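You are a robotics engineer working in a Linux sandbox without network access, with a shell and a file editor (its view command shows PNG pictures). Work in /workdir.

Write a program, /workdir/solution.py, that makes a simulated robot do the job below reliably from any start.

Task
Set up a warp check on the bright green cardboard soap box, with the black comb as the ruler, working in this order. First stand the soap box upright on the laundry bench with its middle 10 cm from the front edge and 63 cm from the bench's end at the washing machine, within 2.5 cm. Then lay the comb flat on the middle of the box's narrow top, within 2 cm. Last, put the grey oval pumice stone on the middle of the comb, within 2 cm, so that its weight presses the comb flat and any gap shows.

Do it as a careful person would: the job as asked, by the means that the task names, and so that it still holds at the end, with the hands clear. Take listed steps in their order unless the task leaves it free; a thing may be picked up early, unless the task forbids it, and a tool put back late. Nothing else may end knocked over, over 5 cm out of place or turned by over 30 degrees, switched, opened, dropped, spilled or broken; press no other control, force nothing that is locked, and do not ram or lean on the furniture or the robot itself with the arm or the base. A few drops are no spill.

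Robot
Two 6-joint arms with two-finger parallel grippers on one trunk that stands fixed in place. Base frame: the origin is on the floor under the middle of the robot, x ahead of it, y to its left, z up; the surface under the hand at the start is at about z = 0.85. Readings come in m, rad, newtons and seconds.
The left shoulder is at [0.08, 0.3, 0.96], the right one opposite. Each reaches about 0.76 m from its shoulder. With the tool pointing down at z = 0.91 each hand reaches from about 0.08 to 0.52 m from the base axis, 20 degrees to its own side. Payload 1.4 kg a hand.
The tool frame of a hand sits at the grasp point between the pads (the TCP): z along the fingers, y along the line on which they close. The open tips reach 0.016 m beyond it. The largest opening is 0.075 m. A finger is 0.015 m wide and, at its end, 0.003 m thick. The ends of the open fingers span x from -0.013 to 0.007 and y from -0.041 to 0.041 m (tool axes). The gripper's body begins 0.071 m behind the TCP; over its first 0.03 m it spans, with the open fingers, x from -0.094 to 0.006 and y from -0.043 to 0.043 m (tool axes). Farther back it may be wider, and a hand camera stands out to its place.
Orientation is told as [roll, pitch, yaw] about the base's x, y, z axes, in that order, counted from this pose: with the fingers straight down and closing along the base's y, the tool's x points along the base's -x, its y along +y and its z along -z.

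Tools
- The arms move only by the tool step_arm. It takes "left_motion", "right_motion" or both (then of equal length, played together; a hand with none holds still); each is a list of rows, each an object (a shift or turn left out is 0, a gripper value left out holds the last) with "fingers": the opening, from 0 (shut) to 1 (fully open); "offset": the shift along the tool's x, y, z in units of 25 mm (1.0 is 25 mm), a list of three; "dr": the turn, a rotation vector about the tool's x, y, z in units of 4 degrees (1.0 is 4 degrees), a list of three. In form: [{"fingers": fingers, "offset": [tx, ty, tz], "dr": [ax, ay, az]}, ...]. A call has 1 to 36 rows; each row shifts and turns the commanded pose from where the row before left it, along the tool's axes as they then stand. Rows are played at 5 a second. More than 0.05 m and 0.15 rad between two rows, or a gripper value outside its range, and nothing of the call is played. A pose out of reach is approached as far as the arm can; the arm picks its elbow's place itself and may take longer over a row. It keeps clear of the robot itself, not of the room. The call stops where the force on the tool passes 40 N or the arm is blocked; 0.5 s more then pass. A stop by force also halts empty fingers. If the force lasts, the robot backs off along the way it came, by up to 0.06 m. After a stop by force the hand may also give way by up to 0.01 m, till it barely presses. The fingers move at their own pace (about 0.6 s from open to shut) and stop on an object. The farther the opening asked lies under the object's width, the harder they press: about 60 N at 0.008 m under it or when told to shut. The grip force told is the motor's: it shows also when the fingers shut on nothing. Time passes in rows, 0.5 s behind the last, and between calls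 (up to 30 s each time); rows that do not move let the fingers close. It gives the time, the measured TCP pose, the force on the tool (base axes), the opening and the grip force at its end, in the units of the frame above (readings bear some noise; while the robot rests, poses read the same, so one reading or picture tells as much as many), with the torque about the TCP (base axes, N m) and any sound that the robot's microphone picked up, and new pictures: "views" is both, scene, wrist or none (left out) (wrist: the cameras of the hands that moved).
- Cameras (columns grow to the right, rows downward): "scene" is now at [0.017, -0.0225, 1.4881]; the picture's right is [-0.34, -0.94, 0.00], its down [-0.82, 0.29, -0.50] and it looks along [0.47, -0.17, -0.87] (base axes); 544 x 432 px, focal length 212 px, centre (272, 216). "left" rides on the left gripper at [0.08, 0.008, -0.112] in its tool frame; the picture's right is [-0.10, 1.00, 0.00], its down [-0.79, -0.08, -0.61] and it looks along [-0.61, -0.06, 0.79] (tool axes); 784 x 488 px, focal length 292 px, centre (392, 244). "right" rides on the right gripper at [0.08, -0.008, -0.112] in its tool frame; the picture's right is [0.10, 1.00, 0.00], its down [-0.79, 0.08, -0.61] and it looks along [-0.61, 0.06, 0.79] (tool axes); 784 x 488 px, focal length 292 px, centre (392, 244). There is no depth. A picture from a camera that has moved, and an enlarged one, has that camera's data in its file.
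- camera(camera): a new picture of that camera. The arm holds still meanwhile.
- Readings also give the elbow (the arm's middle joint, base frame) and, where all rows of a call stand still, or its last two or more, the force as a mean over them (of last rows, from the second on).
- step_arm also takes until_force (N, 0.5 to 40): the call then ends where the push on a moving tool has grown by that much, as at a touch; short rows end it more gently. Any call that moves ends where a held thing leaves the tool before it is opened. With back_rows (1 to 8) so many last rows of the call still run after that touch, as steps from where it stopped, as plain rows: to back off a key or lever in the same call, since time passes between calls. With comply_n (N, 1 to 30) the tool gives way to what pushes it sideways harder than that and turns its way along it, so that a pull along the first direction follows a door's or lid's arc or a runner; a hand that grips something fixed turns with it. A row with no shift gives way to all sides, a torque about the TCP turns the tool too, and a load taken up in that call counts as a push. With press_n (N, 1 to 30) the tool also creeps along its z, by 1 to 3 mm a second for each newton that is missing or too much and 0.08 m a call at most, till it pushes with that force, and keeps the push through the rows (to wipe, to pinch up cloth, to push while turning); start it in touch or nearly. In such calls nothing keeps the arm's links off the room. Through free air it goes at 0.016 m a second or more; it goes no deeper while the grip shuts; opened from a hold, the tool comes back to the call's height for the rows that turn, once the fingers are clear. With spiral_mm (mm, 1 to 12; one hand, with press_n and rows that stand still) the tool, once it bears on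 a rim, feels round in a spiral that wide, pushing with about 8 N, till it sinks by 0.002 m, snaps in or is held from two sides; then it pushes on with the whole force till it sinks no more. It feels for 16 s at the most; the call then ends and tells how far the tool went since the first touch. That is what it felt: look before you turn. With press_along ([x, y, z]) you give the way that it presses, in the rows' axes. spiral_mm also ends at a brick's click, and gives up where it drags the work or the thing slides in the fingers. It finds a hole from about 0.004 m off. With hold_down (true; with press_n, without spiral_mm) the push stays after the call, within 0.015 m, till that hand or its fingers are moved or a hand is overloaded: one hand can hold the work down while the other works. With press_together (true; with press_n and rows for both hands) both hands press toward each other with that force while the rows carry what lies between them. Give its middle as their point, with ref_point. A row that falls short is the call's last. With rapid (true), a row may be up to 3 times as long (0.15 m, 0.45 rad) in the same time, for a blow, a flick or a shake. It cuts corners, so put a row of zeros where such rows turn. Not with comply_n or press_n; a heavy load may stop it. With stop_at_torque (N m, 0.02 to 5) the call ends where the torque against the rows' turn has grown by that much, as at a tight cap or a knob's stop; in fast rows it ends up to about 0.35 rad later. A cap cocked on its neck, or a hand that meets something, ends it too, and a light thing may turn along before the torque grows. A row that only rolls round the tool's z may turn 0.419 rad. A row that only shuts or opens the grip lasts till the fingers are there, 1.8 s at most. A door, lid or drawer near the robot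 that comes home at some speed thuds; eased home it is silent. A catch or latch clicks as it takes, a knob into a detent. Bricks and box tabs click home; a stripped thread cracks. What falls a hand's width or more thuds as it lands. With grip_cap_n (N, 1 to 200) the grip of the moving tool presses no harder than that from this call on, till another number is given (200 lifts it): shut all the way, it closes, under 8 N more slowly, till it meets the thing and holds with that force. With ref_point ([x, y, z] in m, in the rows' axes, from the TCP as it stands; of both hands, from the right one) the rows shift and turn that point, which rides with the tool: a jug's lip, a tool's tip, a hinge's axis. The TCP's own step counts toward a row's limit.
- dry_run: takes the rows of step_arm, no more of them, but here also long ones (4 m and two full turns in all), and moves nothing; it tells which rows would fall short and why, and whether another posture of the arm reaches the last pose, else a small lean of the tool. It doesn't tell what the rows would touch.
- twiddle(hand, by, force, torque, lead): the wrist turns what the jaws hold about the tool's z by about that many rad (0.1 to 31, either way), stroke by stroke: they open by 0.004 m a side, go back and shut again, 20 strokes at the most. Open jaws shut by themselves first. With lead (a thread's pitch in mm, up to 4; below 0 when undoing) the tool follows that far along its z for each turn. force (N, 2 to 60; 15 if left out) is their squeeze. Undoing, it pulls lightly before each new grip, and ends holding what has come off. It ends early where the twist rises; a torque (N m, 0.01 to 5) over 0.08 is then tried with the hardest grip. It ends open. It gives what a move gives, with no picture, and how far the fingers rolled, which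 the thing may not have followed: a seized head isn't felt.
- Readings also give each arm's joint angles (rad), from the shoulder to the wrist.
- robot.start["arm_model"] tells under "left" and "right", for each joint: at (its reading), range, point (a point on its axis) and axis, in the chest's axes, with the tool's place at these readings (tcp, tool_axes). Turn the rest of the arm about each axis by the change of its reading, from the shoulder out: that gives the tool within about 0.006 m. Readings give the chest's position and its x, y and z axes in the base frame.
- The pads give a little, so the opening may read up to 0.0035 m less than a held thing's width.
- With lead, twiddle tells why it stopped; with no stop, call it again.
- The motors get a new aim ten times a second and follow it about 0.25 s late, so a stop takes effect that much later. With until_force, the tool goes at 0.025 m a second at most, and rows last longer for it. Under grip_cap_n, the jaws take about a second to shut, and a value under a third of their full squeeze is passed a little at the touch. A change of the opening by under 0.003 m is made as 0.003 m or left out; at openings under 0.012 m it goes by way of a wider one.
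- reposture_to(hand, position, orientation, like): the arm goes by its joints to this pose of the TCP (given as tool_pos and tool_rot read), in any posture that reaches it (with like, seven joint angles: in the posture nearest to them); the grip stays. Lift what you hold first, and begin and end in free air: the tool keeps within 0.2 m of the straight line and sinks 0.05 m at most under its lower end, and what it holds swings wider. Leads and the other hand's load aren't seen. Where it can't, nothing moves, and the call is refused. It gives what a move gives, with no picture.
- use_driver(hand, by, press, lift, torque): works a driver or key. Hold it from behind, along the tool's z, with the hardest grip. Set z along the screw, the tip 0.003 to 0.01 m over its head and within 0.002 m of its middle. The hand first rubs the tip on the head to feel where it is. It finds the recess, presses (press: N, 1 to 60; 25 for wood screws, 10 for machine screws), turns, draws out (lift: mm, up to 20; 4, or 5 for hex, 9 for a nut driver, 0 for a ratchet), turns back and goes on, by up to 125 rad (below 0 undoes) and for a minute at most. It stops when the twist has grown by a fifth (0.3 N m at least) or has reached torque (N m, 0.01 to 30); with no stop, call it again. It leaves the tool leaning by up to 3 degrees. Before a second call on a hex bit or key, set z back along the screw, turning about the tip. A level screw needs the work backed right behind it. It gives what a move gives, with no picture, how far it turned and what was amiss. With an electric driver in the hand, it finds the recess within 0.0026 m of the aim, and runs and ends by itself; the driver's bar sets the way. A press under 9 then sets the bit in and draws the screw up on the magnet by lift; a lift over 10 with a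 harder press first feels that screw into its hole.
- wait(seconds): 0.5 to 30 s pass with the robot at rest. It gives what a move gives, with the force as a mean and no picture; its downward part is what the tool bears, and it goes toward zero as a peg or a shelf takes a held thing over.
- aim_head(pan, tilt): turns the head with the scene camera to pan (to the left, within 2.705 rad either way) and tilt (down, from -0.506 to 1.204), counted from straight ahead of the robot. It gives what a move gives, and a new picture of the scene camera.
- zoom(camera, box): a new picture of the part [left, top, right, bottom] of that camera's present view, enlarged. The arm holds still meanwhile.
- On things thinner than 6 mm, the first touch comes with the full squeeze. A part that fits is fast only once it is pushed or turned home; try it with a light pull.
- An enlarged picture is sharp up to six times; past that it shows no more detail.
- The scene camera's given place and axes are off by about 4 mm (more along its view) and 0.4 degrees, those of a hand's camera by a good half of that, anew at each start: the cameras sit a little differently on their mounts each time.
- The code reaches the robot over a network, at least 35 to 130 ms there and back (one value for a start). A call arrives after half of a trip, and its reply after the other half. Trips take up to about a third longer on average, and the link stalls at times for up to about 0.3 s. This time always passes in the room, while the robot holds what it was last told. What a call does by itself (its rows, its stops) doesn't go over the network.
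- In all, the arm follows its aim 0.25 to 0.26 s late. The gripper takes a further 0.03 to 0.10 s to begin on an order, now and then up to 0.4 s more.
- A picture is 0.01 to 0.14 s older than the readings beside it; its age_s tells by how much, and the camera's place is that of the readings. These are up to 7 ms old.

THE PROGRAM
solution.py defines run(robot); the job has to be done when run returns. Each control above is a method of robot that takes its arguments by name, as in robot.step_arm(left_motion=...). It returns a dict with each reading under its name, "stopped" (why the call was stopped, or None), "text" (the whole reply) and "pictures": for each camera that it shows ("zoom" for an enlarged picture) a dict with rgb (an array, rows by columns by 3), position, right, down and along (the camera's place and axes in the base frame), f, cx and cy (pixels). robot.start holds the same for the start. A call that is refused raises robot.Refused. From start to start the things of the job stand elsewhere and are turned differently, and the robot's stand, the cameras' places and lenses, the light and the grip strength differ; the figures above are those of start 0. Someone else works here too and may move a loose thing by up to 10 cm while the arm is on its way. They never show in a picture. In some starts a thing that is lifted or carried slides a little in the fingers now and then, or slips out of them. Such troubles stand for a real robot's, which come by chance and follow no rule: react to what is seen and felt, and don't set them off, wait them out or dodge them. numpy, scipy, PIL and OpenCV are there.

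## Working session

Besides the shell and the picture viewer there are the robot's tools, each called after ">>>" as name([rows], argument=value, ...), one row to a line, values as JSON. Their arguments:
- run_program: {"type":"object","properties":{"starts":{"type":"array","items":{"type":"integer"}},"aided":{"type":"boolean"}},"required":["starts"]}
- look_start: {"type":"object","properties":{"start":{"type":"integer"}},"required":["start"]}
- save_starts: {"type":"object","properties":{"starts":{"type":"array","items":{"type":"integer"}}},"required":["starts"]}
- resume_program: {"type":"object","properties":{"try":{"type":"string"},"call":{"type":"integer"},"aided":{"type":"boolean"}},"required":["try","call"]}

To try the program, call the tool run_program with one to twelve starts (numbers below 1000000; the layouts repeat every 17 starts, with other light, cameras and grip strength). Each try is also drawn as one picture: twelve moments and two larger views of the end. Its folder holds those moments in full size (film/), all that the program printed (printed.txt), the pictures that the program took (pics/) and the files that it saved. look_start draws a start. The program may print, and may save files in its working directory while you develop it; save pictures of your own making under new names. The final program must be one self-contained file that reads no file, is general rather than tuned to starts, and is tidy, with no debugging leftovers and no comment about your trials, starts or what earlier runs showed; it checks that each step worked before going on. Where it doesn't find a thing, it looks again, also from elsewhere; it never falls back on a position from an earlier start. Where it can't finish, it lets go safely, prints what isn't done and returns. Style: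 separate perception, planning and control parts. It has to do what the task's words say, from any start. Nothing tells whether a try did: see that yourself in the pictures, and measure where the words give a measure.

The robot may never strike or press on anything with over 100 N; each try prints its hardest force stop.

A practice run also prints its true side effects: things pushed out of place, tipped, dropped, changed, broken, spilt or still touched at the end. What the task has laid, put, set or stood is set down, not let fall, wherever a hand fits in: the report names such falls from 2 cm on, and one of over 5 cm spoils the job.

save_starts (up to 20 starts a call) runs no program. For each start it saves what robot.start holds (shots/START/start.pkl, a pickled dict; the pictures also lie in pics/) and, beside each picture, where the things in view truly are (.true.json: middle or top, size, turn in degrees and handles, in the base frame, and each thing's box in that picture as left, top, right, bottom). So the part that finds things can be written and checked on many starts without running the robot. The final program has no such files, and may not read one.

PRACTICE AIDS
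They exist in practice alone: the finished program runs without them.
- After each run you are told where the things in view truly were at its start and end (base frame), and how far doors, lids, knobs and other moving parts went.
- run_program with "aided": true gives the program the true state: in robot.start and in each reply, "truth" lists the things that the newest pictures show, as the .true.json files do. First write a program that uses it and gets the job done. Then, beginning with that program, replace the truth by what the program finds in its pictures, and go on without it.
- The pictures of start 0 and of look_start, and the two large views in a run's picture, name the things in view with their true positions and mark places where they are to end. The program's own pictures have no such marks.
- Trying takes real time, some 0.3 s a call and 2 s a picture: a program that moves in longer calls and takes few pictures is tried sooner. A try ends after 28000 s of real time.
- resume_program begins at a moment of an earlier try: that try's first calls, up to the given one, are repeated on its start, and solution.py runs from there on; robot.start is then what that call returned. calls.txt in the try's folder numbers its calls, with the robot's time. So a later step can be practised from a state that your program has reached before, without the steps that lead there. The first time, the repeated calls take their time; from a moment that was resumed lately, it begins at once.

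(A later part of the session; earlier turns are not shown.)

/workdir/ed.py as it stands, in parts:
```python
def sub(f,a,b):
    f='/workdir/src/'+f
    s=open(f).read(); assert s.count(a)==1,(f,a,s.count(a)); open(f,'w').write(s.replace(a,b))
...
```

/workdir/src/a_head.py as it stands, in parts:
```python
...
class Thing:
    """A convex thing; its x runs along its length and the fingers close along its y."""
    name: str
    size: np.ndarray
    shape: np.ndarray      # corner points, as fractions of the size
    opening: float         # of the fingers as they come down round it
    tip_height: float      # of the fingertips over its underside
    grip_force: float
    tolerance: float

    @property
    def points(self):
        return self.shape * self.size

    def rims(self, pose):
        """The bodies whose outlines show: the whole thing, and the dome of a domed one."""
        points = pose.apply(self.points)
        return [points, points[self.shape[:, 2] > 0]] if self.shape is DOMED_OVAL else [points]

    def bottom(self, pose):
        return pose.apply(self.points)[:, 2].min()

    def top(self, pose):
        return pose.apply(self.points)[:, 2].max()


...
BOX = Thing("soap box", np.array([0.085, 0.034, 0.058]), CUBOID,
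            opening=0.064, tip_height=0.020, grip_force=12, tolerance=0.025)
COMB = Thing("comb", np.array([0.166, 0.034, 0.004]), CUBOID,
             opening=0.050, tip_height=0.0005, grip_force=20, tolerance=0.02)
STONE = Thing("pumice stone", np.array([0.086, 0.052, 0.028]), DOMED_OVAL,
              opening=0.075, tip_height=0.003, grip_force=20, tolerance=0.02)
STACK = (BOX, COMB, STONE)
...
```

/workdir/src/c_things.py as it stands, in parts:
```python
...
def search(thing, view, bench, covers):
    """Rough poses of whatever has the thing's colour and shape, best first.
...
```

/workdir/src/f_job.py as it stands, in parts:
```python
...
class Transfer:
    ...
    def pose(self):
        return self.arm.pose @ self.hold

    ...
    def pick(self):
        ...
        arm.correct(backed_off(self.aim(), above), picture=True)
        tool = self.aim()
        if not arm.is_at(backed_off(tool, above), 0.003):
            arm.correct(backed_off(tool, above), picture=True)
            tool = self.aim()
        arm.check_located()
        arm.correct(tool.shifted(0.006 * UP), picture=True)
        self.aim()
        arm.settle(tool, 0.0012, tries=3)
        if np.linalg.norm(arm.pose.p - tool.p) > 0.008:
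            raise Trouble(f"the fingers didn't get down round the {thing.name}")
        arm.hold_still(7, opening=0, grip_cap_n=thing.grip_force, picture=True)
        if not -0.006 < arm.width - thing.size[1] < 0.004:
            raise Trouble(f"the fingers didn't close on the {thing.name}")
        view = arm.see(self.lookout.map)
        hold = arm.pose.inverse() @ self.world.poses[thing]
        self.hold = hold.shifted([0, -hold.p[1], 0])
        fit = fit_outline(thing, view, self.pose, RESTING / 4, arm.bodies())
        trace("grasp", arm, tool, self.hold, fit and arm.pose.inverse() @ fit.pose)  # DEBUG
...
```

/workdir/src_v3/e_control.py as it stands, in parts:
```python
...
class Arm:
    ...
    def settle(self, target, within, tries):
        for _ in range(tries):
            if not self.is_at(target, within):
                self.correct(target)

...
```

```bash
cd /workdir && cat > t27.py <<'E'
import glob,re,sys,numpy as np,collections
D=collections.defaultdict(list)
for f in sorted(sum([glob.glob(f'runs/{p}*/log.txt') for p in sys.argv[1:]],[])):
    L=open(f).read().split('\n');mv=None;k=None
    for l in L:
        if l.startswith('MOVE'): mv=l.split();k=None;top=float(re.search(r', ([\d.]+)\]',l).group(1))
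        if 'GRASP' in l: k=0
        if 'RELEASE' in l or 'PRINT' in l: k=None
        m=re.search(r'play (\w) t\S+ n(\d+) at \[(.*?)\] lag (\S+) (\S+) (\S+)',l)
        if m and k is not None:
            if k<2: D[mv[2],top>.9,k].append((float(m.group(6)),f.split('/')[1]))
            k+=1
for key in sorted(D):
    v=sorted(D[key]);print(key,len(v),'median',v[len(v)//2][0],'max',v[-1][0],v[:4])
E
python3 t27.py 009 010 011; for s in 28 37 38; do echo == $s; grep -n -B12 -A9 "PRINT.*held thing" runs/011_start$s/log.txt | grep -v "see [rl]" | cut -c1-200; done
```

```text
('comb', True, 0) 32 median -6.4 max 0.1 [(-9.3, '011_start37'), (-9.1, '011_start30'), (-8.9, '010_start25'), (-8.9, '011_start31')]
('comb', True, 1) 32 median -0.1 max 2.5 [(-6.9, '011_start29'), (-6.6, '011_start31'), (-6.0, '009_start14'), (-4.7, '011_start32')]
('pumice', False, 0) 30 median -0.4 max 5.3 [(-9.7, '011_start38'), (-9.4, '011_start35'), (-9.0, '010_start18'), (-8.6, '010_start26')]
('pumice', False, 1) 30 median -0.2 max 2.1 [(-10.7, '011_start39'), (-8.5, '010_start22'), (-8.2, '010_start18'), (-7.3, '011_start35')]
('pumice', True, 0) 38 median -5.9 max 0.1 [(-50.7, '009_start14'), (-44.0, '011_start28'), (-11.3, '011_start37'), (-9.7, '009_start13')]
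('pumice', True, 1) 38 median -5.2 max 1.8 [(-9.5, '011_start29'), (-7.5, '011_start30'), (-7.0, '009_start8'), (-7.0, '010_start25')]
('soap', False, 0) 32 median -11.1 max -8.8 [(-14.8, '009_start13'), (-14.8, '011_start29'), (-14.6, '011_start32'), (-14.4, '011_start34')]
('soap', False, 1) 32 median -8.9 max -3.0 [(-12.8, '009_start8'), (-12.4, '009_start13'), (-12.3, '011_start30'), (-11.6, '011_start29')]
== 28
203-  play r t198.1 n4 at [0.4226, -0.0021, 0.8746] lag 0.2 2.6 8.2 / 0.5 -0.6 0.1 F[-1.4, -0.2, 1.8] w0.0751 g0.0 
204-  play r t199.4 n4 at [0.4192, -0.0046, 0.8672] lag 0.8 2.6 5.7 / 0.6 -0.5 0.1 F[1.6, 1.5, 1.7] w0.0751 g0.1 
205-  play r t200.8 n4 at [0.419, -0.0044, 0.8674] lag 1.2 2.9 3.4 / 0.7 -0.5 0.1 F[0.0, 0.6, 1.1] w0.0751 g0.1 
206-  play r t204.6 n7 at [0.4189, -0.0047, 0.8673] lag 1.2 2.6 3.3 / 0.7 -0.4 0.1 F[0.0, 1.3, 1.3] w0.0511 g16.6 
208-   fit#59 pumice stone f292 0.1 0.2 0.0 / -0.0 -0.0 -0.2 82/82 0.83 L1.00 
209- GRASP off 0.8 -0.5 -2.5 / 0.2 0.2 -0.0 fit -0.1 0.2 0.0 / 0.1 -0.0 0.2
210-   fit#60 pumice stone f292 0.0 0.0 -0.1 / 0.1 0.2 -0.1 81/82 0.83 L0.97 
211- HELD 0.0 0.0 0.1 / -0.0 0.2 0.2
212-  play r t207.3 n10 at [0.4226, -0.0407, 0.9112] lag -8.7 28.3 -44.0 / -0.7 0.9 0.4 F[0.0, -0.1, 0.4] w0.0333 g0.0 stopped in row 6 (right hand): the held thing left the tool; the commanded pose i
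213-  play r t208.7 n3 at [0.4234, -0.0413, 0.9114] lag 0.8 -0.6 0.2 / 0.0 0.0 -0.2 F[-2.8, -1.4, -1.8] w0.0644 g0.0 
214-  play r t210.8 n8 at [0.3999, -0.0433, 0.9435] lag 0.5 -2.0 -8.0 / -0.5 1.0 0.1 F[0.1, -0.2, -1.8] w0.0644 g0.0 
215:PRINT Looking again: the right arm stopped: stopped in row 6 (right hand): the held thing left the tool; the commanded pose is now the measured one.
216-  play r t216.4 n25 at [0.0854, -0.52, 0.9851] lag -0.9 -1.7 0.1 / -0.1 0.2 -0.3 F[2.7, -4.7, 3.7] w0.0644 g0.1 
217-   fit#61 pumice stone f1266 0.3 -16.1 0.0 / 0.0 0.0 2.4 81/120 0.74 L0.61 BAD
218-search pumice stone [0.78, 0.63, 0.63]
219-   fit#62 pumice stone f1266 1.3 1.2 0.0 / 0.0 0.0 8.8 112/120 0.82 L0.89 
220-   fit#63 pumice stone f1122 -1.2 -2.0 0.0 / 0.0 0.0 16.5 95/120 0.69 L0.68 
221-   fit#64 pumice stone f1122 -1.9 -1.8 0.0 / 0.0 0.0 -6.8 105/120 0.69 L0.77 
222-   fit#65 comb f1221 -0.2 0.0 0.0 / 0.0 0.0 -0.1 109/120 0.92 L0.59 
223-   fit#66 soap box f1266 0.1 0.0 0.0 / 0.0 0.0 -0.0 74/120 0.45 L0.37 
224-WORLD pumi [0.4223, -0.0265, 0.864] y8.8 miss inf; comb [0.4462, -0.1456, 0.91] y-0.9 miss 0.8; soap [0.4468, -0.145, 0.879] y-1.3 miss 0.2; 10
== 37
206-  play r t185.8 n4 at [0.4282, -0.0077, 0.8721] lag -1.8 -0.4 6.3 / -0.1 -0.4 -0.1 F[-1.4, -0.2, 1.4] w0.075 g0.0 
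207-  play r t187.1 n4 at [0.4271, -0.0076, 0.8683] lag -0.2 1.4 4.9 / 0.2 -0.6 0.2 F[-0.4, 0.6, 1.0] w0.075 g0.0 
208-  play r t188.5 n4 at [0.4275, -0.0089, 0.8677] lag 1.9 1.8 2.9 / 0.4 -0.7 0.3 F[-0.1, 0.1, 0.4] w0.075 g0.0 
209-  play r t191.7 n7 at [0.4266, -0.0094, 0.8678] lag 1.0 1.4 2.9 / 0.2 -0.6 0.1 F[-1.8, -2.1, -0.5] w0.0509 g18.1 
211-   fit#61 pumice stone f292 -0.1 0.1 0.0 / 0.0 0.0 0.0 82/82 0.87 L1.00 
212- GRASP off 2.0 -1.0 -2.3 / 0.0 0.0 -0.2 fit 0.0 0.1 -0.0 / -0.0 0.0 -0.0
213-   fit#62 pumice stone f292 0.3 0.0 -0.4 / 0.1 0.3 -0.1 81/82 0.87 L0.97 
214- HELD -0.1 -0.0 0.4 / -0.0 0.2 0.2
215-  play r t195.3 n10 at [0.431, -0.0603, 0.9442] lag -4.5 13.7 -11.3 / -0.5 0.2 0.5 F[-0.7, -0.2, 0.0] w0.0182 g0.1 stopped in row 8 (right hand): the held thing left the tool; the commanded pose i
216-  play r t196.9 n3 at [0.4312, -0.0606, 0.9442] lag 0.2 -0.3 0.0 / 0.0 0.0 0.0 F[-0.5, 0.2, -0.3] w0.0644 g0.1 
217-  play r t199.1 n8 at [0.4071, -0.0649, 0.9764] lag -0.2 -2.6 -8.0 / -0.5 1.1 0.3 F[0.2, -0.8, -2.8] w0.0644 g0.1 
218:PRINT Looking again: the right arm stopped: stopped in row 8 (right hand): the held thing left the tool; the commanded pose is now the measured one.
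219-  play r t204.2 n23 at [0.0871, -0.5205, 0.9875] lag 0.8 -2.1 2.5 / -0.3 0.5 -0.4 F[2.3, -2.5, 2.0] w0.0644 g0.0 
220-   fit#63 pumice stone f1280 -11.9 -14.9 0.0 / 0.0 0.0 0.7 40/120 0.28 L0.28 BAD
221-search pumice stone [0.84, 0.7]
222-   fit#64 pumice stone f1280 3.5 -1.6 0.0 / 0.0 0.0 2.0 112/120 0.90 L0.92 
223-   fit#65 pumice stone f1145 0.5 -4.3 0.0 / 0.0 0.0 15.2 97/120 0.75 L0.63 
224-   fit#66 comb f1240 0.0 -0.1 0.0 / 0.0 0.0 -0.0 108/120 0.92 L0.55 
225-   fit#67 soap box f1280 0.0 -0.0 0.0 / 0.0 0.0 -0.0 88/120 0.53 L0.58 
226-WORLD pumi [0.422, -0.0539, 0.864] y8.0 miss inf; comb [0.4445, -0.1508, 0.91] y-0.2 miss 2.6; soap [0.4468, -0.1495, 0.879] y-0.7 miss 1.5; 10
227-MOVE right pumice stone tilt 22 to [0.4445, -0.1501, 0.926] y-0.2 merit -0.2
== 38
135-  play l t130.6 n4 at [0.5101, 0.2055, 0.8719] lag -0.0 -0.4 4.4 / 0.1 -0.3 0.1 F[-6.7, 2.7, 0.4] w0.0751 g0.1 
136-  play l t131.9 n4 at [0.5082, 0.2061, 0.869] lag 1.2 0.2 3.7 / 0.2 -0.6 0.2 F[-0.7, 0.3, 0.2] w0.0751 g0.0 
137-  play l t133.3 n4 at [0.5078, 0.2055, 0.8687] lag 2.1 0.1 2.6 / 0.2 -0.8 0.3 F[2.3, -0.1, 0.8] w0.0751 g0.0 
138-  play l t136.9 n7 at [0.5058, 0.2054, 0.8682] lag 0.1 0.0 2.1 / -0.1 -0.2 -0.1 F[-2.8, 0.3, 0.3] w0.0507 g16.1 
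140-   fit#39 pumice stone f292 -0.2 0.0 0.0 / 0.0 0.0 -0.0 79/82 0.74 L0.94 
141- GRASP off -1.1 0.5 -1.5 / -0.2 0.4 -0.2 fit 0.2 0.0 -0.1 / 0.0 0.0 0.0
142-   fit#40 pumice stone f292 0.2 -0.0 -0.3 / 0.1 0.2 -0.0 81/82 0.74 L0.97 
143- HELD -0.1 -0.0 0.4 / -0.1 0.2 0.1
144-  play l t140.3 n13 at [0.4566, 0.0838, 0.8925] lag 14.1 35.6 1.3 / 0.2 -0.2 -0.5 F[7.9, -5.1, 3.1] w0.0344 g0.0 stopped in row 10 (left hand): the held thing left the tool; the commanded pose is 
145-  play l t141.7 n3 at [0.4563, 0.0846, 0.8921] lag -0.3 0.8 -0.4 / 0.0 0.1 0.0 F[0.7, -0.8, 1.0] w0.064 g0.0 
146-  play l t143.9 n8 at [0.4331, 0.0871, 0.9228] lag 0.8 2.5 -9.3 / 0.3 1.0 -0.2 F[1.5, -0.9, -0.4] w0.064 g0.1 
147:PRINT Looking again: the left arm stopped: stopped in row 10 (left hand): the held thing left the tool; the commanded pose is now the measured one.
148-  play l t149.3 n24 at [0.0825, 0.5221, 0.9871] lag -3.8 3.6 2.2 / 0.4 0.5 0.1 F[0.8, 2.3, 0.8] w0.064 g0.1 
149-   fit#41 pumice stone f1310 0.6 0.5 0.0 / 0.0 0.0 0.5 4/120 0.04 L0.02 BAD
150-search pumice stone [0.8, 0.65, 0.65]
151-   fit#42 pumice stone f1351 1.9 0.4 0.0 / 0.0 0.0 6.6 120/120 0.86 L1.00 
152-   fit#43 pumice stone f1212 -0.8 -3.8 0.0 / 0.0 0.0 30.1 108/120 0.72 L0.79 
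153-   fit#44 pumice stone f1212 -0.8 -3.8 0.0 / 0.0 0.0 0.1 108/120 0.72 L0.79 
154-   fit#45 comb f1190 -0.2 -0.5 0.0 / 0.0 0.0 -0.5 109/120 0.92 L0.59 
155-   fit#46 soap box f1235 0.0 0.0 0.0 / 0.0 0.0 0.0 75/120 0.53 L0.39 
156-WORLD pumi [0.4856, 0.0969, 0.864] y24.6 miss inf; comb [0.4451, -0.1977, 0.91] y-0.3 miss 0.9; soap [0.446, -0.1981, 0.879] y-0.7 miss 0.6; 11
```

```bash
cd /workdir && python3 - <<'E'
from ed import *
sub('a_head.py','''    grip_force: float
    tolerance: float
''','''    slack: float           # how far off that place the fingers may close
    grip_force: float
    tolerance: float       # of its place in the stack
''')
sub('a_head.py','tip_height=0.020, grip_force','tip_height=0.020, slack=0.005, grip_force')
sub('a_head.py','tip_height=0.0005, grip_force','tip_height=0.0005, slack=0.0012, grip_force')
sub('a_head.py','tip_height=0.003, grip_force','tip_height=0.003, slack=0.0012, grip_force')
sub('f_job.py','''        arm.settle(tool, 0.0012, tries=3)
        if np.linalg.norm(arm.pose.p - tool.p) > 0.008:
''','''        arm.settle(tool, thing.slack, tries=3)
        if np.linalg.norm(arm.pose.p - tool.p) > thing.slack + 0.007:
''')
E
python3 build.py; python3 - <<'E'
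import glob,re,collections,numpy as np
D=collections.defaultdict(list)
for f in sorted(glob.glob('/workdir/runs/01[01]*/log.txt')+glob.glob('/workdir/runs/009*/log.txt')):
    for l in open(f):
        if l.startswith('MOVE'): th=l.split()[2]
        m=re.search(r'GRASP off (\S+) (\S+) (\S+) /',l)
        if m: D[th].append([float(x) for x in m.groups()])
for k,v in D.items():
    v=np.array(v);print(k,len(v),'min',v.min(0),'med',np.median(v,0),'max',v.max(0))
E
```

```text
soap 32 min [-2.5 -2.2 -8.2] med [ 0.3  -0.6  -2.85] max [3.4 1.4 3.1]
comb 32 min [ 0.4 -2.8 -0.4] med [1.8  0.2  0.05] max [6.2 1.5 0.9]
pumice 68 min [-1.3 -2.8 -2.9] med [ 0.25 -0.3  -2.1 ] max [4.1 1.9 1.7]
```

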